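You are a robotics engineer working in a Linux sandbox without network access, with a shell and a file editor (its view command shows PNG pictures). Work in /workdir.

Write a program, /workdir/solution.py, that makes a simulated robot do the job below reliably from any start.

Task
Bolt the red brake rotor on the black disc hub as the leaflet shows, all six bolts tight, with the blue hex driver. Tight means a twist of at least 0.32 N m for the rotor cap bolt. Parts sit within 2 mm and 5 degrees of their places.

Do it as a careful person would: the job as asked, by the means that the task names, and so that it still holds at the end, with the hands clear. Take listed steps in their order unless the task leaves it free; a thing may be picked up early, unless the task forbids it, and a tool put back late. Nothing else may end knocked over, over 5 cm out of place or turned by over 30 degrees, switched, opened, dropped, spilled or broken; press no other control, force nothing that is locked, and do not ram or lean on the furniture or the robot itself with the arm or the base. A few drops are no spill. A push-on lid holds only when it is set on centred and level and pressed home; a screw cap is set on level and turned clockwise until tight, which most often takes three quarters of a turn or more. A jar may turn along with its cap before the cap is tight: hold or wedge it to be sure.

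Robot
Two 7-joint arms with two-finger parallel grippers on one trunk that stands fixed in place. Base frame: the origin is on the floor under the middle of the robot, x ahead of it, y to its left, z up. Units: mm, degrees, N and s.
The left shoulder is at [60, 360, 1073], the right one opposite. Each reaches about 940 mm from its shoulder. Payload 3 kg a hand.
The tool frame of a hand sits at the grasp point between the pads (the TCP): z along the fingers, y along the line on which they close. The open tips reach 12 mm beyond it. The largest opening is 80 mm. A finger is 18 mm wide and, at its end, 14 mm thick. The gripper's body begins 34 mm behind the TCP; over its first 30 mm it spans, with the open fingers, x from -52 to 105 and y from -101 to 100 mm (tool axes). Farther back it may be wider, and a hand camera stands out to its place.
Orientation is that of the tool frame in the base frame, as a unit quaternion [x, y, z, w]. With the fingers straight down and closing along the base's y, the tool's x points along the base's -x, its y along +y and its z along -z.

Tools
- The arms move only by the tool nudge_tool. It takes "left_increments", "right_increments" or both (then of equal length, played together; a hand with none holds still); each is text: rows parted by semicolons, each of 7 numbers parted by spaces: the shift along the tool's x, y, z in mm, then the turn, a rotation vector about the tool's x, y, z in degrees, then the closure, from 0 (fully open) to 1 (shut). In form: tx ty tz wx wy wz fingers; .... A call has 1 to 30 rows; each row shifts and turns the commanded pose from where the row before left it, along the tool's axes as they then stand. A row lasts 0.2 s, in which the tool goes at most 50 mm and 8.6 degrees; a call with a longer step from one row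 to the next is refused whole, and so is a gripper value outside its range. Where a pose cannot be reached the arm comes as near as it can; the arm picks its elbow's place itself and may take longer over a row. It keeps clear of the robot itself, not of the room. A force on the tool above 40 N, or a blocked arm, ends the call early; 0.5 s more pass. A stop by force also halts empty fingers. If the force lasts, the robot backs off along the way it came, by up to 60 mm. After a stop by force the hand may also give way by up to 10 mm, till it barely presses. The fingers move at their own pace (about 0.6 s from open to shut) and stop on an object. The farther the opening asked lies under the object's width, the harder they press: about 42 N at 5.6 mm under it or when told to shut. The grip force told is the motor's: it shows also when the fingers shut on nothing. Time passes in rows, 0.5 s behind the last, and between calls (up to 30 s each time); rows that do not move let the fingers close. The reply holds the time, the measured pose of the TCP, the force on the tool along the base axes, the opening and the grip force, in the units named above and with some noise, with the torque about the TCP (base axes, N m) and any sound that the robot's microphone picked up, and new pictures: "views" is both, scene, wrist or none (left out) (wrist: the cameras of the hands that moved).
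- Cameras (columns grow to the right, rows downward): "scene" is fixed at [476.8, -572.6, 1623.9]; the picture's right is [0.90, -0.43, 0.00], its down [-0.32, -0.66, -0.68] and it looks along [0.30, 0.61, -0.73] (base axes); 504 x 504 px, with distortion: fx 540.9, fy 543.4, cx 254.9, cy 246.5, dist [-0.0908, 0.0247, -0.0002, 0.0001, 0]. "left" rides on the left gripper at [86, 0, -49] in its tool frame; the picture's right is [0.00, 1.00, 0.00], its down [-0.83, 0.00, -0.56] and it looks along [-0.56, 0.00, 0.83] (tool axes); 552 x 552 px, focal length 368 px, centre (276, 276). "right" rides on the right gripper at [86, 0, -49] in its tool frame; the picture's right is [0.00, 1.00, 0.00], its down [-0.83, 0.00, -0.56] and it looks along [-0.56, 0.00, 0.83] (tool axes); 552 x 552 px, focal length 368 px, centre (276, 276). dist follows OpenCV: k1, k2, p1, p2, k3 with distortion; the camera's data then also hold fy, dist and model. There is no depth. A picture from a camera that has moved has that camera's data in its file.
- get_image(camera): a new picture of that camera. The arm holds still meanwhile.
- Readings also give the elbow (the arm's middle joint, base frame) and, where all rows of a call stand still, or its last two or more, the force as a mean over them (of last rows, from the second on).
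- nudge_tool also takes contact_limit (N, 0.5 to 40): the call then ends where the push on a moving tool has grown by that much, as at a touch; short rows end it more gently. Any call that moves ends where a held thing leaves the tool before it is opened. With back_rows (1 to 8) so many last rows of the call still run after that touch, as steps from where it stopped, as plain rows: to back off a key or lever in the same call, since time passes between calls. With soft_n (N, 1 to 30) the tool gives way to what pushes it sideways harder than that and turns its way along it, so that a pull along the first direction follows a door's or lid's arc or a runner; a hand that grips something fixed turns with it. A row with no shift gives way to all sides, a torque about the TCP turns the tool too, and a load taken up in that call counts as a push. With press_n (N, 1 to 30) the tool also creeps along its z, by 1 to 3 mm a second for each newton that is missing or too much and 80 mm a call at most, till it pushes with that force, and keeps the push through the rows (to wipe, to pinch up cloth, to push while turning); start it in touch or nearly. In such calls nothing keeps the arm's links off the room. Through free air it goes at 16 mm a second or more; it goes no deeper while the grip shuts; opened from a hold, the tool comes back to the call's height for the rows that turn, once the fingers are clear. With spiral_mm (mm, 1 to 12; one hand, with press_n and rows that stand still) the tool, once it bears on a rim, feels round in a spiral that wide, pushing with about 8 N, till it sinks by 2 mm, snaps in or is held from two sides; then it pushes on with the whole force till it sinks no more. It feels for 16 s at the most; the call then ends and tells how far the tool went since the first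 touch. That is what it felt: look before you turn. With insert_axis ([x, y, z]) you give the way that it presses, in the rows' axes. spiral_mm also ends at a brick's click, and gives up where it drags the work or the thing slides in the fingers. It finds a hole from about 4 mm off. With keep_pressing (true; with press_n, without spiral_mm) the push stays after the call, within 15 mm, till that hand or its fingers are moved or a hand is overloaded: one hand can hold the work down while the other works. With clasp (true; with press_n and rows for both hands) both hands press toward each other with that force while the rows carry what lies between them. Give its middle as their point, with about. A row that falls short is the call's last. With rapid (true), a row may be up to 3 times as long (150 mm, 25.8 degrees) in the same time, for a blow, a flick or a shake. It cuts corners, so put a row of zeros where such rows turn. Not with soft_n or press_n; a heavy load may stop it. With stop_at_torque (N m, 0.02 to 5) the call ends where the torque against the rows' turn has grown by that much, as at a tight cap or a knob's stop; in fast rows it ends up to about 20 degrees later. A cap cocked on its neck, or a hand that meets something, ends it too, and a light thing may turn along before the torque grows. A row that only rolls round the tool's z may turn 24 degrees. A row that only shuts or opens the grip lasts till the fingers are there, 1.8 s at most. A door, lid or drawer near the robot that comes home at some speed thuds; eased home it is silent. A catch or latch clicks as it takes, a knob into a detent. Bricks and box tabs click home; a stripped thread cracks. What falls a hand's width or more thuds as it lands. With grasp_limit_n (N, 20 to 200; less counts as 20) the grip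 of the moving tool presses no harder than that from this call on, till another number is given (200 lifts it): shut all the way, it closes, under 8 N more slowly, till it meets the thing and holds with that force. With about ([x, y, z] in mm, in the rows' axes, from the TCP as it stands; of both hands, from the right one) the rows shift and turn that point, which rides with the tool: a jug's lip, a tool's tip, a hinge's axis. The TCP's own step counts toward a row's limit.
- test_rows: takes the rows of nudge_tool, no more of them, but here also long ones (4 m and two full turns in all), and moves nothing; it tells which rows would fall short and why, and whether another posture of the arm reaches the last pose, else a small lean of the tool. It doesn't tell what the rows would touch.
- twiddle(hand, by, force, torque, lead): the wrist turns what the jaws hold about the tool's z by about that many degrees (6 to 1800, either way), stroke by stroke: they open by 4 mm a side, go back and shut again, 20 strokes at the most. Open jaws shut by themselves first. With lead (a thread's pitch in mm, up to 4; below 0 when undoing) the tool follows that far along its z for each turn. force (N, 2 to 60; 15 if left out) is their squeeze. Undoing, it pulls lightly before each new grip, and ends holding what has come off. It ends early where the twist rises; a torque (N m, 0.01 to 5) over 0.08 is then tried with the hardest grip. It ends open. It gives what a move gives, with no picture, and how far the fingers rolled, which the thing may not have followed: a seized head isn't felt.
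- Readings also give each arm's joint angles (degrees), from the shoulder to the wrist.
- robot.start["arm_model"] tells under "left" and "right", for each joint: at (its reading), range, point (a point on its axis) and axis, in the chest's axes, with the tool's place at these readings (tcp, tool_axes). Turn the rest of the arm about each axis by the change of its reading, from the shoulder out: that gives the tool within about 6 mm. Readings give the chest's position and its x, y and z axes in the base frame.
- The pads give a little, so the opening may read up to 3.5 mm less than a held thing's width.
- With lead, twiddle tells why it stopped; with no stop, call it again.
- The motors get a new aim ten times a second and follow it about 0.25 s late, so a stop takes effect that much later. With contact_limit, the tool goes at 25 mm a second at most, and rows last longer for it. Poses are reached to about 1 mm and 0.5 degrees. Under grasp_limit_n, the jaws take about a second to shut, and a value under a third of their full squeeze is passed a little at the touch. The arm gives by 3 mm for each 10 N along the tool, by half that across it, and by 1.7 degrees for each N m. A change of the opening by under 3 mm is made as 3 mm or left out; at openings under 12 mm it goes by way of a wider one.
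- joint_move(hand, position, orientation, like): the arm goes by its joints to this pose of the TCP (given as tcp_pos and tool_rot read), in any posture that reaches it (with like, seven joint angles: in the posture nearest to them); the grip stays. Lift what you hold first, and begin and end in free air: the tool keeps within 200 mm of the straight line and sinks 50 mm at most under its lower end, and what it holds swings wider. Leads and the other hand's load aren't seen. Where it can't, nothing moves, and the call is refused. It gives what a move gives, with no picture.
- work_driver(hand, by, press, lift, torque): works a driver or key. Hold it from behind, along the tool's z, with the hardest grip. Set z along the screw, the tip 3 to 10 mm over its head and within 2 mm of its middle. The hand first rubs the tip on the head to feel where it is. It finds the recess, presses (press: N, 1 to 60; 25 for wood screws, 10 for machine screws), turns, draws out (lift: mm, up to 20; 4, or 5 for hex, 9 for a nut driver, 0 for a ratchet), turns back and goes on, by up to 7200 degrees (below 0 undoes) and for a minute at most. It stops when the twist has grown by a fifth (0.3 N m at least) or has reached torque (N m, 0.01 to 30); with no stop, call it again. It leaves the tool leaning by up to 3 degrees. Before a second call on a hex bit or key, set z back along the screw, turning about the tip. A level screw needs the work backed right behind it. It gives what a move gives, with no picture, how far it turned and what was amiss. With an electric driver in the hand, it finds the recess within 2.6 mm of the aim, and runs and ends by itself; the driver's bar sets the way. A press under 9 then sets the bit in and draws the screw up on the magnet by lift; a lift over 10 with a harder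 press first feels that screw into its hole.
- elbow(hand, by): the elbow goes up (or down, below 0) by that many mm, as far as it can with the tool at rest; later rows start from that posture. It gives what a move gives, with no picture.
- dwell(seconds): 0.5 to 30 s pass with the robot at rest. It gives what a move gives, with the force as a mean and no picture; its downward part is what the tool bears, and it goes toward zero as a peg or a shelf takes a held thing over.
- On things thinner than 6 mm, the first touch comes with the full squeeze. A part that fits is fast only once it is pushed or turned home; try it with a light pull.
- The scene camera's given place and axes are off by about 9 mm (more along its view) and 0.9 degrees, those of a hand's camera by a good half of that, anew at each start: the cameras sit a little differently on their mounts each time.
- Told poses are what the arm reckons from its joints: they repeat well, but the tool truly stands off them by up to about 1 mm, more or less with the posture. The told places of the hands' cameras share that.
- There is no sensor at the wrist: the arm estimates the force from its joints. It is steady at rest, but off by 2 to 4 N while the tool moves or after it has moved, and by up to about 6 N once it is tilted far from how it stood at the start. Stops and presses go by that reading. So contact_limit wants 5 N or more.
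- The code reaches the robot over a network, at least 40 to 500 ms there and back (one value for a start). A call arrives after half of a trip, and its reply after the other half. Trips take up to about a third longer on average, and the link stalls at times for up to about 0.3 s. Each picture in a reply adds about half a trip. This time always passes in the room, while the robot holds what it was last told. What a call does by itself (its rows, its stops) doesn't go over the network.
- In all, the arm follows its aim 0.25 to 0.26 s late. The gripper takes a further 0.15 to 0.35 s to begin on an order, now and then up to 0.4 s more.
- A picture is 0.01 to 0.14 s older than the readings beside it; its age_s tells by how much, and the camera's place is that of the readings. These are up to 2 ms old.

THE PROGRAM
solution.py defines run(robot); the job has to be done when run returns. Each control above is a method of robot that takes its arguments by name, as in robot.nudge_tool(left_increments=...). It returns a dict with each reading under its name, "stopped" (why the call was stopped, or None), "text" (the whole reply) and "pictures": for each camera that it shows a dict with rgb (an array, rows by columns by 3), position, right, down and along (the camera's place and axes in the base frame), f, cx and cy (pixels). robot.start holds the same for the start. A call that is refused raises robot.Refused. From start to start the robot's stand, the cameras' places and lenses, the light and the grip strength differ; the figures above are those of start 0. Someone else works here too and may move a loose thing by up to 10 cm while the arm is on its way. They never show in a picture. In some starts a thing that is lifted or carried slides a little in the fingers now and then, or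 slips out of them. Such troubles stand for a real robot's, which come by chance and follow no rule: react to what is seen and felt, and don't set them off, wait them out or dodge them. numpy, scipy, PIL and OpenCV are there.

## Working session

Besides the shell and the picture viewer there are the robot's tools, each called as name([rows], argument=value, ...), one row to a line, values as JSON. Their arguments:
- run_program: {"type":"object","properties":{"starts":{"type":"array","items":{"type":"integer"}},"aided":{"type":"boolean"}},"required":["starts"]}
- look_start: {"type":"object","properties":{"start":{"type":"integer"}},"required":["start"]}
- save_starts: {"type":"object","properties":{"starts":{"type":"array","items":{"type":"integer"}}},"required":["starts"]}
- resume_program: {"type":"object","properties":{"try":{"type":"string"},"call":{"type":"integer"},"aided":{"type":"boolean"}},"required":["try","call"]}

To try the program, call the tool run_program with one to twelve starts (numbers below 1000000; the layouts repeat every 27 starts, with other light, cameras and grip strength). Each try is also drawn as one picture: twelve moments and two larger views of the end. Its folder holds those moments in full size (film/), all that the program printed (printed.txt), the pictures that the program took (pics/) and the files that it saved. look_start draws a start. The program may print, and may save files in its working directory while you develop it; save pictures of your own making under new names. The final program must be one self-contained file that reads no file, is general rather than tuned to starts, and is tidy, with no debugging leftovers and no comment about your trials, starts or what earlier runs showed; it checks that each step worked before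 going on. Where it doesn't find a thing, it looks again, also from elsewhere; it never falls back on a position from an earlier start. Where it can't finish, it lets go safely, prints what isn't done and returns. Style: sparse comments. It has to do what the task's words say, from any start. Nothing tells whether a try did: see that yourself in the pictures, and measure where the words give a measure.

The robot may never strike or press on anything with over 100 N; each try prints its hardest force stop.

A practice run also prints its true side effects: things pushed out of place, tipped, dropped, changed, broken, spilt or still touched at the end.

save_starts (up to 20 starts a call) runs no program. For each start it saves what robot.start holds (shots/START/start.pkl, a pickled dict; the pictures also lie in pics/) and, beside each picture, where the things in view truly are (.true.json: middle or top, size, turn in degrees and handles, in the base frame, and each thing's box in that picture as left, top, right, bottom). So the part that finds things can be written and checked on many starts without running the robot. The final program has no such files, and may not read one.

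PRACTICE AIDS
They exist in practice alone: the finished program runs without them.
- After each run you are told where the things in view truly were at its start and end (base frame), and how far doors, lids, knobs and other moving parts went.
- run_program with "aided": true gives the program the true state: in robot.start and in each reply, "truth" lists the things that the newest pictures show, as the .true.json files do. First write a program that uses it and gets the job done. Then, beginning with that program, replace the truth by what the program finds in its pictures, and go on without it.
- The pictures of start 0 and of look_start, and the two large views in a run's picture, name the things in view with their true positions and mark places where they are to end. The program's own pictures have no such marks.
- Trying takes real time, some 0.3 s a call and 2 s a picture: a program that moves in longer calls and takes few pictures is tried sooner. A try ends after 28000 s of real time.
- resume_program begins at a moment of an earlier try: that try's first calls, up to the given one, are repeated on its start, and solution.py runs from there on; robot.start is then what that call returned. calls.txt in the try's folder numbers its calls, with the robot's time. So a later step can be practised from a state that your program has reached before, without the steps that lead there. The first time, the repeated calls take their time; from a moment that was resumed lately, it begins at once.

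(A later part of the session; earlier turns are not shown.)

```bash
cd /workdir && cat dev/c_parts.py dev/d_arm.py
```

```text
# ---------------------------------------------------------------- the parts

HOLE_RADIUS = 22.0
HOLES = -3.0 + 60 * np.arange(6)

# Rotor: the origin is the middle of its top face. A window is given by radius and the angles of its two sides.
WINDOW = np.array([[29.5, -15, 14], [31, -19.2, 19.6], [34, -18.7, 23.7], [36, -17.8, 25.9], [39, -16.1, 29.5],
                   [42, -14.5, 32.5], [45, -12.7, 35.7], [48, -11.1, 38.4], [51, -9.2, 41.3], [54, -7.5, 43.9],
                   [57, -5.6, 46.6], [60, -3.9, 48.8], [62, -2.5, 48.6], [63, 0, 46]])
WINDOWS = [np.vstack([polar(WINDOW[:, 0], WINDOW[:, 2]), polar(63, np.arange(42, 0, -4)),
                      polar(WINDOW[::-1, 0], WINDOW[::-1, 1]), polar(29.5, np.arange(-10, 14, 5))]) @ rot('z', a)
           for a in range(0, 360, 60)]
ROTOR = ([Edge(w, 'red', wall=2) for w in WINDOWS]
         + [Edge(circle(65.2, n=90), 'red'), Edge(circle(79.7, n=90), 'light', wall=0.8)]
         + [Edge(circle(2.4, polar(69 if k % 2 else 74.5, 10 * k, -0.3)), 'dark', step=2.5) for k in range(36)])
ROTOR_PLAN = [(circle(80), -1), (circle(65), 1), (circle(18), -1)] + [(w, -1) for w in WINDOWS]
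PEG_HEIGHT = 30.0


def find_rotor(views, centre, half, heights):
    guess, score = search(views, tint('red', .45, .8), ROTOR_PLAN, 82, centre, half, 2.5, heights, range(-30, 30, 5))
    return guess if score > 0.35 else None


# Hub: the origin is on its axis, level with the tops of the six bosses.
HUB_HEIGHT = 121.0
HUB_BODY = [Solid(cylinder(9.45, 4.8, 9.8), 'light', 2), Solid(circle(29.1, vec(z=-18.3), 48), 'dark'),
            Solid(cylinder(29, -71.4, -68.2), 'dark')]
HUB_HOLES = [Edge(circle(2.3, polar(HOLE_RADIUS, a)), 'dark', step=1.5) for a in HOLES]


def find_hub(views, centre, half, z):
    step, score = 2.0, 0
    for height, outer, inner, weight in ((-19, 27, 0, 1), (-70, 27, 0, 1), (9, 7, 0, -.7), (0, 21, 14, .7),
                                         (-19, 42, 34, -1), (-70, 42, 34, -1)):
        plans = [view.plan('black', vec(centre[0], centre[1], z + height), half + 44, step) for view in views]
        image = sum(p * seen for p, seen in plans) / np.maximum(sum(seen for _, seen in plans), 1)
        ring = stencil([(circle(outer), 1), (circle(inner), 0)], outer + 2, step, 0)
        score = score + weight * correlate(image, ring / ring.sum())
    score, p = peak(score, vec(centre[0], centre[1], z), step)
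    return Pose(p) if score > 1.0 else None


def fit_hub(views, guess):
    body = fit(HUB_BODY, views, guess, (0, 1, 2), (9, 6, 4, 2.5))

    def hole_contrast(yaw):
        holes = body.p + polar(HOLE_RADIUS, HOLES + yaw)[:, None]
        return sum(np.median(v.sample('log', v.project(holes + circle(3.5, n=12))), 1).sum()
                   - v.sample('log', v.project(holes + circle(1, n=6))).mean(1).sum() for v in views)

    yaw = max(np.arange(-30, 30), key=hole_contrast)
    return fit(HUB_BODY + HUB_HOLES, views, upright(body.p, yaw), reaches=(3, 2, 2))


def oblong(x, y):
    return np.array([[-x, -y, 0], [x, -y, 0], [x, y, 0], [-x, y, 0]], float)


# Rack: the origin is the middle of its top face; it runs along its y.
RACK_HEIGHT = 18.0
SLOTS = [vec(y=y) for y in range(70, -71, -28)]
RACK = [Solid(box((-7.1, 7.1), (-81.8, 81.8), (-RACK_HEIGHT, 0)), 'wood', 3)]

# Bolt: the origin is the middle of the head's top.
HEAD_HEIGHT, BOLT_LENGTH = 5.0, 13.0
HEAD = [Edge(circle(4.0, vec(z=-0.1)), 'steel', step=1.2)]
SHANK = [Solid(cylinder(2.35, -BOLT_LENGTH, -6), 'cool', 0.5)]


def find_rack(views, centre, half, heights):
    plan = [(oblong(32, 102), -1), (oblong(8, 82), 1)]
    middles = np.asarray(heights) - RACK_HEIGHT / 2
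    guess, score = search(views, tint('wood', .1, .3), plan, 108, centre, half, 2.0, middles, range(-45, 46, 3))
    return guess.moved(UP * RACK_HEIGHT / 2) if score > 0.55 else None


# Driver: the origin is the middle of the handle, which runs along its x. Block: the origin is the mouth of its hole.
def rounded_box(x, y, z, r):
    ball = np.vstack([circle(r * np.cos(a), vec(z=r * np.sin(a)), 16) for a in np.radians(np.arange(-90, 91, 22.5))])
    return box((r - x, x - r), (r - y, y - r), (r - z, z - r))[:, None] + ball


TIP = vec(z=-113.7)
HANDLE = [Solid(rounded_box(38.7, 8.25, 9.35, 4.5), 'blue', 3)]
SHAFT = [Solid(cylinder(2.0, 0, 35), 'dark', 1)]
BLOCK_HEIGHT = 39.5
BLOCK = [Solid(box((-15.9, 15.9), (-15.9, 15.9), (-BLOCK_HEIGHT, 0)), 'wood', 3)]


def find_driver(views, centre, half, heights):
    plan = [(oblong(52, 26), -1), (oblong(40, 9), 1)]
    guess, score = search(views, tint('blue', .25, .55), plan, 60, centre, half, 2.0, heights, range(0, 180, 6))
    return guess if score > 0.45 else None


# ---------------------------------------------------------------- the arms

REACH, ROLLS = 709.0, (-112, 195)
FINGERTIP = 12.0
# Boxes (x range, y range, front z) in the tool frame; each runs back along the arm without end.
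HAND = [((-22, 22), (-104, 104), -34), ((-52, 0), (-18, 18), -38), ((0, 105), (-15, 15), -38),
        ((-44, 44), (-44, 44), -100), ((-75, -20), (-75, -20), -105)]


def hand_pose(p, yaw, pitch=0.0):
    """Fingers down. At yaw 0 the camera is on the robot's side; a pitch swings the fingers away from the camera."""
    return Pose(p, rot('z', yaw) @ rot('y', -pitch) @ DOWN)


def gap(boxes, points):
    x, y, z = points.T
    return min(np.sqrt((x - np.clip(x, *xs)) ** 2 + (y - np.clip(y, *ys)) ** 2 + np.maximum(z - front, 0) ** 2).min()
               for xs, ys, front in boxes)


def hand_clearance(tool, points):
    return gap(HAND, tool.inverse()(points))


def finger_clearance(tool, opening, points):
    return gap([((-9.2, 9.2), sorted(side * (opening / 2 + np.array(ys))), front) for side in (1, -1)
                for ys, front in (((0, 14.5), FINGERTIP), ((8, 30), -4))], tool.inverse()(points))


class Arm:
    def __init__(self, robot, side):
        self.robot, self.side, self.hand = robot, side, 1 if side == 'right' else -1
        self.shoulder = robot.start['chest position'] + vec(60, -360 * self.hand)
        self.mount, self.bias = np.zeros(6), vec()
        self.closure, self.floor, self.overhang = 0.0, 1000.0, 0.0
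        self.read(robot.start)
        self.aim = self.pose
        seat_camera(View(robot.start['pictures'][side], self.mount, self.width))

    def read(self, reply):
        p, quaternion, self.width, torque = (reply[f'{self.side}_{name}']
                                             for name in ('tcp_pos', 'tool_rot', 'gripper_width', 'torque'))
        self.pose = Pose(p + self.bias, Rotation.from_quat(quaternion).as_matrix())
        self.twist = -self.pose.R[:, 2] @ torque

    def spare(self, pose):
        """How much farther the arm could stretch at this pose."""
        x, y, z = pose.inverse()(self.shoulder) + vec(z=207)
        return REACH - np.hypot(z, np.hypot(x, y) - 88)

    def split(self, pose):
        """Place, lean (a rotation vector) and yaw, the yaw unwound to the wrist's range."""
        lean = unit(np.cross(pose.R[:, 2], UP)) * pose.tilt
        azimuth = bearing(pose.p - self.shoulder)
        roll = self.hand * (bearing(spin(-lean) @ -pose.R[:, 0]) - azimuth)
        return np.r_[pose.p, lean, azimuth + self.hand * (wrap(roll - 45) + 45)]

    def can_roll(self, pose):
        return ROLLS[0] <= self.hand * (self.split(pose)[6] - bearing(pose.p - self.shoulder)) <= ROLLS[1]

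    def reaches(self, pose):
        return self.spare(pose) >= 0 and self.can_roll(pose)

    def yaw_at(self, place, roll):
        return bearing(place - self.shoulder) + self.hand * roll

    def leaned(self, pose, pivot):
        """The pose, swung about the pivot toward the shoulder until the arm reaches it."""
        axis = unit(np.cross(UP, self.shoulder - pivot))
        for angle in np.arange(0, 45, 0.25):
            swung = Pose(pivot, spin(axis * angle)) @ pose.moved(-pivot)
            if self.spare(swung) >= 0:
                return swung
        raise Trouble(f'out of the {self.side} arm\'s reach')

    def send(self, rows, **options):
        """Runs the rows; tells whether one of the stops that were asked for ended them."""
        text = '; '.join(' '.join(f'{v:.4f}' for v in (*row, self.closure)) for row in rows)
        reply = self.robot.nudge_tool(**{f'{self.side}_increments': text}, **options)
        self.read(reply)
        stop = reply['stopped']
        if stop or 'out of reach' in reply['text']:
            self.aim = self.pose
        if stop and not any(word in stop for word in ('asked', 'sank', 'felt')):
            raise Trouble(f'the {self.side} hand was {stop}')
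        return bool(stop)

    def go(self, *goals, mm=45.0, degrees=8.0, hold=0, **options):
        poses, start = [], self.split(self.aim)
        for end in map(self.split, goals):
            step = end - start
            n = int(np.ceil(max(np.linalg.norm(step[:3]) / mm, np.linalg.norm(step[3:]) / degrees) - 1e-3))
            poses += [Pose(s[:3], spin(s[3:6]) @ rot('z', s[6]) @ DOWN) for s in np.linspace(start, end, n + 1)[1:]]
            start = end
        poses += [poses[-1] if poses else self.aim] * hold
        for first in range(0, len(poses), 30):
            rows = []
            for pose in poses[first:first + 30]:
                step, self.aim = self.aim.inverse() @ pose, pose
                rows.append([*step.p, *Rotation.from_matrix(step.R).as_rotvec(degrees=True)])
            if self.send(rows, **options):
                return True
        return False

    def travel(self, goal, **options):
        """Back along the fingers until all is clear, across, and in along the fingers."""
        def raised(pose):
            rise = max(0, self.floor + self.overhang - pose.p[2])
            return self.leaned(pose @ Pose(vec(z=rise / pose.R[2, 2])), pose.p)

        self.go(raised(self.aim), raised(goal), goal, **options)

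    def settle(self, goal, within=0.25):
        for _ in range(4):
            self.go(goal, mm=5, hold=1)
            if level(self.pose.p - goal.p) < within:
                break
            self.aim = Pose(self.pose.p, self.aim.R)

    def roll(self, angle, pivot, step, before=(), after=0, **options):
        """Turns about the tool's z through a point of the tool, clockwise as seen from above."""
        n = int(np.ceil(abs(angle) / step))
        self.aim = self.aim @ Pose(pivot + vec(z=sum(before)), rot('z', angle)) @ Pose(-pivot)
        rows = [[0, 0, z, 0, 0, 0] for z in before] + [[0, 0, 0, 0, 0, angle / n]] * n + [[0] * 6] * after
        return self.send(rows, about=pivot.round(2).tolist(), **options)

    def touch(self, goal, mm=1.0, limit=5):
        return self.go(goal, mm=mm, contact_limit=limit)

    def open(self, width):
        self.closure = 1 - width / 80
        self.go(hold=1)

    def shut(self, width, name):
        self.closure = 1.0
        self.go(hold=1)
        self.go(hold=1)
        self.check_hold(width, name)

    def check_hold(self, width, name):
        if abs(self.width - width) > 2:
            raise Trouble(f'the {name} is not in the fingers')

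    def look(self):
        view = View(self.robot.get_image(camera=self.side)['pictures'][self.side], self.mount, self.width)
        self.bias += 0.5 * (view.tool.p - self.pose.p)
        self.aim = self.pose = view.tool
        return view

    def look_at(self, target, distance, roll=0.0, pitch=0.0):
        R = hand_pose(target, self.yaw_at(target, roll), pitch).R
        self.travel(self.leaned(Pose(target - R @ CAMERA(vec(z=distance)), R), target), hold=2)
        return self.look()

    def park(self):
        self.travel(hand_pose(vec(400, -400 * self.hand, 1150), 0))
```

```bash
cd /workdir && cat dev/e_job.py dev/z_debug.py
```

```text
# ---------------------------------------------------------------- the job

SHAPES = {
    'hub': np.vstack([circle(5, vec(z=15)), circle(9.5, vec(z=10)), circle(16, vec(z=4)), circle(29, vec(z=-18))]),
    'rotor': np.vstack([circle(r, n=r) for r in (80, 65, 50, 35)]),
    'rack': np.vstack([circle(4, slot + UP * HEAD_HEIGHT, 8) for slot in SLOTS]),
    'driver': np.vstack([box(np.arange(-39, 40, 6), (-8, 8), (9.5,)), box((-16, 0, 16), (-16, 0, 16), (-74,))])}
LOOKOUTS = [(vec(), -10), (vec(0, 110), -40), (vec(0, -110), 30), (vec(100), 10), (vec(-100), 0)]
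DRIVING_RANGE = 746.0
RIM_GRIPS = [hand_pose(polar(71.2, a, 2), a + side) for a in range(17, 360, 60) for side in (90, -90)]
ORDER = (0, 120, 240, 180, 60, 300)
BOLT_GRIPS = ((0, -3.5), (0, 3.5), (8, 4.0), (15, 4.5))
PECKS = [vec(), vec(), vec(0.7), vec(-0.7), vec(0, 0.7), vec(0, -0.7)]
STARTED, TIP_GAP = 10.0, 0.8
STROKE, PITCH = 300, 0.8


def over_head(head, yaw, pitch, offset):
    """The fingertips end just short of a bolt head's underside; the bolt lies offset toward the camera."""
    R = hand_pose(head, yaw, pitch).R
    depth = HEAD_HEIGHT - TIP_GAP - (9 - offset) * np.sin(np.radians(pitch))
    return Pose(head - UP * depth - R @ vec(offset, 0, FINGERTIP), R)


class Job:
    def __init__(self, robot):
        self.left, self.right = Arm(robot, 'left'), Arm(robot, 'right')
        self.at, self.board = {}, None
        self.slots, self.started, self.tight = list(SLOTS), [], []

    def obstacles(self, *without):
        return np.vstack([pose(SHAPES[name]) for name, pose in self.at.items() if name not in without])

    # ------------------------------------------------------------ finding

    def seek(self, name, arm, centre, find, measure):
        """Looks round centre from one side after another, until a close look bears out what was found."""
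        for shift, roll in LOOKOUTS:
            guess = find([arm.look_at(centre + shift, 380, roll)], centre + shift)
            pose = guess and measure(guess)
            if pose:
                self.at[name] = pose
                dbg(name, pose)  #D
                return pose
        raise Trouble(f'the {name} was not found')

    def calibrated(self, arm, model, views, guess):
        before = arm.mount.copy()
        pose = fit(model, views, guess, reaches=(8, 5, 3, 2), calibrate=True)
        dbg('cal', arm.mount, [match(model, [v], pose) for v in views])  #D
        if match(model, views, pose) > 0.5:
            return pose
        arm.mount[:] = before

    def locate_rotor(self, arm, centre, heights):
        def measure(guess):
            views = [arm.look_at(guess.p, 235, *turn) for turn in ((0, 12), (-50,), (50,))]
            guess = find_rotor(views[:1], guess.p, 40, guess.p[2] + np.arange(-20, 21, 10))
            return guess and self.calibrated(arm, ROTOR, views, guess)

        return self.seek('rotor', arm, centre, lambda views, at: find_rotor(views, at, 200, heights), measure)

    def locate_rack(self, centre):
        def measure(guess):
            views = [self.right.look_at(guess.p, 240, *turn) for turn in ((0, 15), (-50,), (60,))]
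            return self.calibrated(self.right, RACK, views, fit(RACK, views[:1], guess, FLAT, (10, 6)))

        heights = [self.board + RACK_HEIGHT]
        return self.seek('rack', self.right, centre, lambda views, at: find_rack(views, at, 220, heights), measure)

    def locate_driver(self, centre):
        def measure(guess):
            views = [self.right.look_at(guess.p, 180, roll) for roll in (70, 10)]
            pose = fit(HANDLE, views, guess, reaches=(10, 6, 3, 2))
            dbg('handle', match(HANDLE, views, pose))  #D
            return pose if match(HANDLE, views, pose) > 0.5 else None

        heights = [self.board - TIP[2]]
        return self.seek('driver', self.right, centre, lambda views, at: find_driver(views, at, 200, heights), measure)

    def measure_hub(self, arm, guess):
        views = [arm.look_at(guess.p, 170, roll, 8) for roll in (-30, 30)]
        pose = fit_hub(views, guess)
        dbg('hub', pose, match(HUB_HOLES, views, pose), match(HUB_BODY, views, pose))  #D
        return pose if match(HUB_HOLES, views, pose) > 0.45 else None

    def locate_hub(self, arm, centre):
        z = self.board + HUB_HEIGHT
        return self.seek('hub', arm, vec(centre[0], centre[1], z - 40),
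                         lambda views, at: find_hub(views, at, 130, z), lambda guess: self.measure_hub(arm, guess))

    def survey(self):
        rotor = self.locate_rotor(self.left, vec(720, 180, 840), np.arange(800, 881, 16))
        self.board = rotor.p[2] - PEG_HEIGHT
        self.left.floor = self.right.floor = self.board + HUB_HEIGHT + 50
        self.left.park()
        rack = self.locate_rack(vec(700, -170, self.board))
        self.locate_driver(vec(rack.p[0] + 80, rack.p[1], self.board + 80))
        self.locate_hub(self.right, (rotor.p + rack.p) / 2 + vec(30))

    # ------------------------------------------------------------ the hub

    def place_for_hub(self):
        """A place on the board where the driver stands upright over each hole, as far from the rest as may be."""
        hub, rack = self.at['hub'], self.at['rack']

        def room(p):
            to_slot = min(level(p - rack(slot)) for slot in SLOTS)
            margins = (to_slot - 112, level(p - self.at['rotor'].p) - 118, level(p - self.at['driver'].p) - 125,
                       rack.inverse()(p)[0] + 30)
            return min(margins), min(to_slot, 145) - 0.15 * level(p - hub.p)

        places = [p for p in hub.p + box(np.arange(-180, 61, 3), np.arange(-150, 151, 3), [0])
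                  if DRIVING_RANGE - 25 < level(p - self.right.shoulder) < DRIVING_RANGE and room(p)[0] >= 0]
        if not places:
            raise Trouble('there is no room for the hub within reach')
        return max(places, key=lambda p: room(p)[1])

    def bring_hub_near(self):
        hub = self.at['hub']
        if level(hub.p - self.right.shoulder) < DRIVING_RANGE + 7:
            return
        place = self.place_for_hub()
        dbg('place', place)  #D
        arm = min(self.left, self.right, key=lambda arm: level(hub.p - arm.shoulder))
        if arm is self.left:
            self.right.park()
            hub = self.measure_hub(arm, hub) or self.locate_hub(arm, hub.p)
        flange = hub.p - UP * 13.3
        grip = Pose(flange, arm.leaned(hand_pose(flange + UP * 25, arm.yaw_at(flange, 0)), flange + UP * 25).R)
        arm.open(80)
        arm.travel(arm.leaned(grip @ Pose(vec(z=-45)), flange), hold=2)
        view = arm.look()
        seen = fit(HUB_BODY + HUB_HOLES, [view], hub, FLAT, (4, 2))
        dbg('over hub', seen, match(HUB_HOLES, [view], seen))  #D
        if match(HUB_HOLES, [view], seen) < 0.3:
            raise Trouble('the hub is not where it was')
        grip = grip.moved(seen.p - hub.p)
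        if arm.touch(grip, 5, 8):
            raise Trouble('the fingers met something over the hub')
        arm.shut(57.5, 'hub')
        for lift in range(10, 31, 4):
            arm.go(grip.moved(UP * lift), mm=2, hold=5)
            if arm.pose.p[2] > grip.p[2] + 4:
                break
        arm.go(hold=8)
        arm.go(grip.moved(UP * 10), mm=2, hold=5)
        arm.go(grip.moved(place - seen.p + UP * 10), mm=5, hold=2, contact_limit=8)
        arm.check_hold(57.5, 'hub')
        arm.go(grip.moved(place - seen.p), mm=1.5, hold=2)
        arm.open(80)
        arm.go(arm.aim @ Pose(vec(z=-45)), mm=12)
        self.at['hub'] = Pose(place, hub.R)
        if arm is self.right:
            self.right.park()

    # ------------------------------------------------------------ the rotor

    def mount_rotor(self):
        arm = self.left
        self.right.park()
        hub = self.at['hub'] = self.measure_hub(arm, self.at['hub']) or self.locate_hub(arm, self.at['hub'].p)
        rotor = self.at['rotor']
        seat = upright(hub.p + 2 * UP, rotor.yaw + wrap(hub.yaw - rotor.yaw, 60))
        others = self.obstacles('rotor')

        def merit(grip):
            tools = [rotor @ grip, seat @ grip, (rotor @ grip).moved(UP * 140)]
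            if not all(map(arm.reaches, tools)):
                return -np.inf
            return min(min(hand_clearance(t, others) for t in tools), 20) - 0.02 * level(tools[0].p - arm.shoulder)

        grip = max(RIM_GRIPS, key=merit)
        dbg('grip', grip, merit(grip))  #D
        arm.open(28)
        arm.travel((rotor @ grip).moved(UP * 30), hold=2)
        view = arm.look()
        rotor = fit(ROTOR, [view], rotor, FLAT)
        dbg('over rotor', rotor, match(ROTOR, [view], rotor))  #D
        if match(ROTOR, [view], rotor) < 0.45:
            raise Trouble('the rotor is not where it was')
        if arm.touch(rotor @ grip, 4, 8):
            raise Trouble('the fingers met the rotor')
        arm.shut(17.3, 'rotor')
        arm.go(arm.aim.moved(UP * 20), mm=4)
        arm.overhang = 0
        arm.travel((seat @ grip).moved(UP * 30), mm=25, degrees=5, hold=2)
        for height in (5, 0):
            view = arm.look()
            held = fit(ROTOR, [view], view.tool @ grip.inverse(), FREE)
            grip = held.inverse() @ view.tool
            dbg('held', held, match(ROTOR, [view], held), grip)  #D
            if height and arm.touch((seat @ grip).moved(UP * height), 3, 6):
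                raise Trouble('the rotor met the hub')
            arm.go(hold=1)
        arm.go((seat @ grip).moved(UP * 3))
        touched = arm.touch((seat @ grip).moved(-UP * 3), 0.6)
        dbg('set', touched, arm.pose @ grip.inverse())  #D
        arm.open(27)
        arm.go(arm.aim.moved(UP * 25), mm=5)
        views = [arm.look_at(hub.p, 190, roll, 5) for roll in (-30, 30)]
        rotor = self.at['rotor'] = fit(ROTOR, views, seat, FREE)
        cap = fit(HUB_BODY[:1], views, hub, (0, 1))
        dbg('mounted', rotor, match(ROTOR, views, rotor), cap, match(HUB_BODY[:1], views, cap), hub)  #D
        arm.park()

    # ------------------------------------------------------------ the bolts

    def hole(self, number, height=0.0):
        """A point over one of the holes, that high above the rotor."""
        return self.at['rotor'](polar(HOLE_RADIUS, self.first_hole + ORDER[number], height))

    def see_rotor(self, view):
        rotor = fit(ROTOR, [view], self.at['rotor'])
        dbg('rotor', rotor, match(ROTOR, [view], rotor))  #D
        if match(ROTOR, [view], rotor) < 0.45:
            raise Trouble('the rotor is not where it was')
        self.at['rotor'] = rotor

    def learn_holes(self):
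        arm, rotor = self.right, self.at['rotor']
        views = [arm.look_at(rotor.p, 190, *turn) for turn in ((-60,), (10, 15), (90,), (170,))]
        self.at['rotor'] = self.calibrated(arm, ROTOR, views, upright(rotor.p, rotor.yaw))
        self.first_hole = min(HOLES, key=lambda a: abs(wrap(rotor.yaw + a - self.at['rack'].yaw + 90)))

    def plan_bolt(self, head, number):
        """How to take this bolt and how to hold it over its hole, clear of everything else."""
        arm, others, hole = self.right, self.obstacles(), self.hole(number, STARTED)
        inward = bearing(self.at['rotor'].p - hole)
        for pitch, offset in BOLT_GRIPS:
            places = [over_head(hole, inward + 180 * (offset > 0) + turn, pitch, offset) for turn in (0, 10, -10)]
            place = next(filter(arm.reaches, places), None)
            picks = [over_head(head, self.at['rack'].yaw + yaw, pitch, offset) for yaw in range(0, 360, 10)
                     if abs(wrap(yaw - 90, 180)) > 15]
            rooms = {p: min(hand_clearance(p.moved(UP * z), others) for z in (0, 15)) for p in picks if arm.reaches(p)}
            if place and max(rooms.values(), default=0) > 9:
                dbg('plan', pitch, offset, max(rooms.values()))  #D
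                return max(rooms, key=lambda p: min(rooms[p], 25) - abs(arm.split(p) - arm.split(place))[6] / 60), place
        raise Trouble('there is no room for the hand at the rack')

    def take_bolt(self, number):
        arm, rack = self.right, self.at['rack']
        slot = max(self.slots, key=lambda slot: level(rack(slot) - self.at['hub'].p))
        head = rack(slot) + UP * HEAD_HEIGHT
        pick, place = self.plan_bolt(head, number)
        arm.open(14)
        arm.travel(pick.moved(UP * 16), hold=2)
        view = arm.look()
        seen = fit(RACK, [view], rack, FLAT)
        bolt = fit(HEAD, [view], Pose(seen(slot) + UP * HEAD_HEIGHT), (0, 1), (4, 2))
        dbg('rack', seen, match(RACK, [view], seen), bolt.p - head, bolt.p - seen(slot), match(HEAD, [view], bolt))  #D
        if match(RACK, [view], seen) < 0.45 or match(HEAD, [view], bolt) < 0.4:
            raise Trouble('the bolt is not where it was')
        pick = pick.moved(bolt.p - head)
        arm.go(pick.moved(UP * 3), mm=5)
        if not arm.touch(pick.moved(-UP * 4), 0.7) or abs(arm.pose.p[2] - pick.p[2] + TIP_GAP) > 2.5:
            raise Trouble('the rack was not felt where it was seen')
        dbg('felt', arm.pose.p - pick.p)  #D
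        bolt.p[2] += arm.pose.p[2] - pick.p[2] + TIP_GAP
        arm.go(arm.aim.moved(UP * TIP_GAP))
        arm.shut(7.2, 'bolt')
        self.slots = [other for other in self.slots if other is not slot]
        held = arm.pose.inverse()(bolt.p) * [1, 0, 1]
        arm.go(arm.aim.moved(UP * 13), mm=3)
        return Pose(held, place.R.T), place

    def start_bolt(self, number):
        arm = self.right
        held, place = self.take_bolt(number)
        dbg('held', held)  #D
        arm.travel(place.moved(UP * 7), mm=30, hold=2)
        for miss in PECKS:
            view = arm.look()
            arm.check_hold(7.2, 'bolt')
            self.see_rotor(view)
            bolt = view.tool @ held
            view.hide(bolt(cylinder(3.5, -HEAD_HEIGHT, 0)))
            bolt = fit(SHANK, [view], bolt, (0, 1), (5, 3, 2))
            held = view.tool.inverse() @ bolt
            aim = self.hole(number, BOLT_LENGTH) + view.tool.R @ miss
            goal = Pose(aim - place.R @ held.p, place.R)
            dbg('shank', held, match(SHANK, [view], bolt), aim - bolt.p)  #D
            arm.settle(goal.moved(UP * 1.5))
            arm.touch(goal.moved(-UP * 6), 0.6)
            depth = goal.p[2] - arm.pose.p[2]
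            dbg('depth', depth, arm.pose.p - goal.p)  #D
            if depth > 2.2:
                break
            arm.look()  #D
            arm.go(goal.moved(UP * 3), mm=2, hold=2)
        else:
            raise Trouble('the bolt does not enter its hole')
        arm.open(14)
        arm.go(arm.aim.moved(UP * 22), mm=4, hold=2)
        view = arm.look()
        self.see_rotor(view)
        head = fit(HEAD, [view], Pose(self.hole(number, STARTED)), (0, 1), (4, 2))
        dbg('stands', head.p - self.hole(number, STARTED), match(HEAD, [view], head))  #D
        self.started.append(number)

    # ------------------------------------------------------------ the driver

    def see_driver(self, view, guess):
        """The handle's pose and the tip's place in the hand."""
        handle = fit(HANDLE, [view], view.tool @ guess, (0, 1, 2))
        tip = fit(SHAFT, [view], Pose(handle(TIP), handle.R), (0, 1), (6, 4, 2))
        self.handle, self.tip = view.tool.inverse() @ handle, view.tool.inverse()(tip.p)
        dbg('driver', self.handle, match(HANDLE, [view], handle), self.tip, match(SHAFT, [view], tip))  #D

    def take_driver(self):
        arm, driver, others = self.right, self.at['driver'], self.obstacles('driver')
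        grips = [arm.leaned(hand_pose(driver.p + UP * 2, driver.yaw + turn), driver(TIP)) for turn in (0, 180)]
        grip = max(filter(arm.can_roll, grips), key=lambda g: min(hand_clearance(g, others), 20) + arm.split(g)[6] / 200)
        arm.open(40)
        arm.travel(arm.leaned(grip.moved(UP * 40), grip.p), hold=2)
        view = arm.look()
        seen = fit(HANDLE, [view], driver, FLAT)
        dbg('over driver', seen, match(HANDLE, [view], seen))  #D
        if match(HANDLE, [view], seen) < 0.5:
            raise Trouble('the driver is not where it was')
        grip = seen @ driver.inverse() @ grip
        if arm.touch(grip, 5, 8):
            raise Trouble('the fingers met the driver')
        arm.shut(17, 'driver')
        self.at['driver'] = seen
        self.stow = arm.pose
        arm.go(*(arm.leaned(grip.moved(UP * z), seen(TIP) + UP * z) for z in (20, 40, 60)), mm=6, hold=2)
        arm.overhang = 100
        view = arm.look()
        self.see_driver(view, Pose(vec(z=2), DOWN))
        self.block = fit(BLOCK, [view], upright(seen(TIP) + UP * BLOCK_HEIGHT, self.at['rack'].yaw), FLAT)
        dbg('block', self.block, match(BLOCK, [view], self.block))  #D

    def over_screw(self, point, roll):
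        arm = self.right
        R = hand_pose(point, arm.yaw_at(point, roll)).R
        return arm.leaned(Pose(point - R @ self.tip + UP * 4, R), point).moved(-UP * 4)

    def tighten(self, number):
        arm, height = self.right, STARTED
        for attempt in range(3):
            arm.travel(self.over_screw(self.hole(number, height + 3), 185), mm=30, hold=2)
            view = arm.look()
            self.see_rotor(view)
            self.see_driver(view, self.handle)
            head = self.hole(number, height)
            arm.settle(self.over_screw(head + UP * 1.5, 185))
            for stroke in range(12):
                seated = arm.roll(STROKE, self.tip, 20, before=[0] * 3, press_n=6, stop_at_torque=0.3)
                sunk = self.hole(number, height)[2] - arm.pose(self.tip)[2]
                dbg('stroke', stroke, sunk, seated)  #D
                if sunk < 1.2 or sunk > 5:
                    break
                if seated:
                    width, rest = arm.width, arm.twist
                    for _ in range(12):
                        arm.roll(3, self.tip, 3, after=3)
                        if arm.twist - rest > 0.55 or arm.width > width + 0.5:
                            arm.roll(-4, self.tip, 4, after=1)
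                            arm.go(arm.pose.moved(UP * 15), mm=3)
                            self.tight.append(number)
                            return
                height = max(height - STROKE / 360 * PITCH, HEAD_HEIGHT)
                arm.roll(arm.split(arm.aim)[6] - arm.yaw_at(head, 185), self.tip, 24, before=[-7, 0])
            arm.aim = arm.pose
            arm.go(arm.pose.moved(UP * 10), mm=3)
        raise Trouble('the driver does not take the bolt')

    def return_driver(self):
        arm = self.right

        def at(depth):
            tip = self.block.p - UP * depth
            return arm.leaned(Pose(tip - R @ self.tip, R), tip)

        R = hand_pose(self.stow.p, arm.split(self.stow)[6]).R
        arm.travel(at(-12), mm=30, hold=2)
        view = arm.look()
        self.see_driver(view, self.handle)
        self.block = fit(BLOCK, [view], self.block, FLAT)
        dbg('block', self.block, match(BLOCK, [view], self.block))  #D
        arm.settle(at(-2))
        if arm.touch(at(5), 1):
            raise Trouble('the driver does not enter its block')
        arm.go(at(20), at(BLOCK_HEIGHT - 3), mm=4, contact_limit=8)
        arm.touch(at(BLOCK_HEIGHT + 3), 1)
        dbg('stowed', arm.pose(self.tip) - self.block.p)  #D
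        arm.open(40)
        arm.overhang = 0
        arm.go(arm.leaned(arm.aim.moved(UP * 35), arm.aim.p), mm=8)


def run(robot):
    job = Job(robot)
    try:
        job.survey()
        mark(job, 'survey')  #D
        job.bring_hub_near()
        mark(job, 'hub')  #D
        job.mount_rotor()
        job.learn_holes()
        mark(job, 'rotor')  #D
        for triple in ((0, 1, 2), (3, 4, 5)):
            for number in triple:
                job.start_bolt(number)
                mark(job, f'bolt{number}')  #D
            job.take_driver()
            mark(job, f'driver{number}')  #D
            for number in triple:
                job.tighten(number)
                mark(job, f'tight{number}')  #D
                if number == 0: break  #D
            job.return_driver()
            mark(job, f'back{number}')  #D
            break  #D
        job.right.park()
    except Trouble as trouble:
        print('Not done:', trouble)


# ---------------------------------------------------------------- development only
import pickle, sys, time, traceback
np.set_printoptions(suppress=True, precision=2, linewidth=220)
LOG, STATE = [], {'calls': 0, 'time': 0.0, 'seen': set(), 'out': open('trace.txt', 'w')}
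Pose.__repr__ = lambda s: '<%.2f %.2f %.2f y%.2f t%.2f>' % (*s.p, s.yaw, s.tilt)


def dbg(*items):
    def show(v):
        return '%.2f' % v if isinstance(v, float) else '[%s]' % ' '.join(map(show, v)) if isinstance(v, (list, tuple)) else str(v)
    print('%4d %6.1f' % (STATE['calls'], STATE['time']), *map(show, items), file=STATE['out'], flush=True)


class Spy:
    def __init__(self, robot):
        self.robot, self.start, self.Refused = robot, robot.start, robot.Refused

    def __getattr__(self, name):
        def call(**kw):
            reply = getattr(self.robot, name)(**kw)
            STATE['calls'] += 1
            STATE['time'] = reply.get('time', STATE['time'])
            STATE['reply'] = reply
            if name == 'get_image':
                STATE['picture'] = reply['pictures'][kw['camera']]
                STATE['truth'] = reply.get('truth', [])
            return reply
        return call


_send, _look = Arm.send, Arm.look


def send(self, rows, **options):
    try:
        return _send(self, rows, **options)
    finally:
        r, s = STATE['reply'], self.side
        dbg('   ', s[0], sys._getframe(1).f_code.co_name, len(rows), self.pose, 'e', self.pose.p - self.aim.p, 'f', r[s + '_ft_force'], 'tw', float(self.twist), 'w', self.width, 'g', r[s + '_grasp_force'],
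            (r['stopped'] or '')[:100], 'OUT OF REACH' * ('out of reach' in r['text']), *[l for l in r['text'].split('\n') if 'sound' in l or 'first touch' in l])


def look(self):
    aim = self.aim
    view = _look(self)
    dbg('    look', len(LOG), 'e', view.tool.p - aim.p, Rotation.from_matrix(view.tool.R @ aim.R.T).as_rotvec(degrees=True), 'bias', self.bias)
    LOG.append(dict(side=self.side, mount=self.mount.copy(), width=self.width, truth=STATE['truth'], where=sys._getframe(1).f_code.co_name))
    pickle.dump(dict(LOG[-1], picture=STATE['picture']), open('v%03d.pkl' % (len(LOG) - 1), 'wb'))
    for t in STATE['truth']:
        key = str((t['name'], t['centre'], t['yaw'], t['tilt']))
        if key not in STATE['seen'] and any(w in t['name'] for w in ('brake rotor', 'hub', 'hex', 'bolt')) and t['centre'][2] != 825:
            STATE['seen'].add(key)
            dbg('        TRUE', t['name'], t['centre'], t['yaw'], t['tilt'], t['foot_top_z'])
    return view


Arm.send, Arm.look = send, look


def mark(job, name):
    dbg('=====', name)
    print(name, STATE['calls'], STATE['time'])
    def plain(v):
        return ('Pose', v.p, v.R) if isinstance(v, Pose) else {k: plain(x) for k, x in v.items()} if isinstance(v, dict) else v
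    state = {k: plain(v) for k, v in vars(job).items() if not isinstance(v, Arm)}
    for arm in (job.left, job.right):
        state[arm.side] = {k: plain(v) for k, v in vars(arm).items() if k != 'robot'}
    pickle.dump((STATE['calls'], state), open('state_%s.pkl' % name, 'wb'))


def restored(robot, state):
    def rich(v):
        return Pose(*v[1:]) if isinstance(v, tuple) and v and isinstance(v[0], str) and v[0] == 'Pose' else {k: rich(x) for k, x in v.items()} if isinstance(v, dict) else v
    STATE['calls'], state = state
    job = Job.__new__(Job)
    for side in ('left', 'right'):
        arm = Arm.__new__(Arm)
        vars(arm).update(rich(state.pop(side)), robot=robot)
        setattr(job, side, arm)
    vars(job).update(rich(state))
    return job


_run = run


def run(robot):
    _run(Spy(robot))
```

```bash
cd /workdir && ls runs | tail -20 && ls runs/018_start3 | head -80 && cat runs/018_start3/printed.txt
```

```text
012_start1
013_start1
014_start1
015_start0
015_start10
015_start13
015_start2
015_start3
015_start4
015_start5
015_start7
016_start1
017_start0
017_start4
018_start0
018_start1
018_start2
018_start3
018_start4
018_start5
calls.txt
film
film.png
pics
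printed.txt
solution.py
state_back0.pkl
state_bolt0.pkl
state_bolt1.pkl
state_bolt2.pkl
state_driver2.pkl
state_hub.pkl
state_rotor.pkl
state_survey.pkl
state_tight0.pkl
trace.txt
v000.pkl
v001.pkl
v002.pkl
v003.pkl
v004.pkl
v005.pkl
v006.pkl
v007.pkl
v008.pkl
v009.pkl
v010.pkl
v011.pkl
v012.pkl
v013.pkl
v014.pkl
v015.pkl
v016.pkl
v017.pkl
v018.pkl
v019.pkl
v020.pkl
v021.pkl
v022.pkl
v023.pkl
v024.pkl
v025.pkl
v026.pkl
v027.pkl
v028.pkl
v029.pkl
v030.pkl
v031.pkl
v032.pkl
v033.pkl
v034.pkl
v035.pkl
v036.pkl
v037.pkl
survey 29 46.0
hub 29 46.0
rotor 64 108.1
bolt0 83 140.8
bolt1 103 173.4
bolt2 123 206.4
driver2 131 221.5
tight0 184 353.9
back0 195 373.5
```

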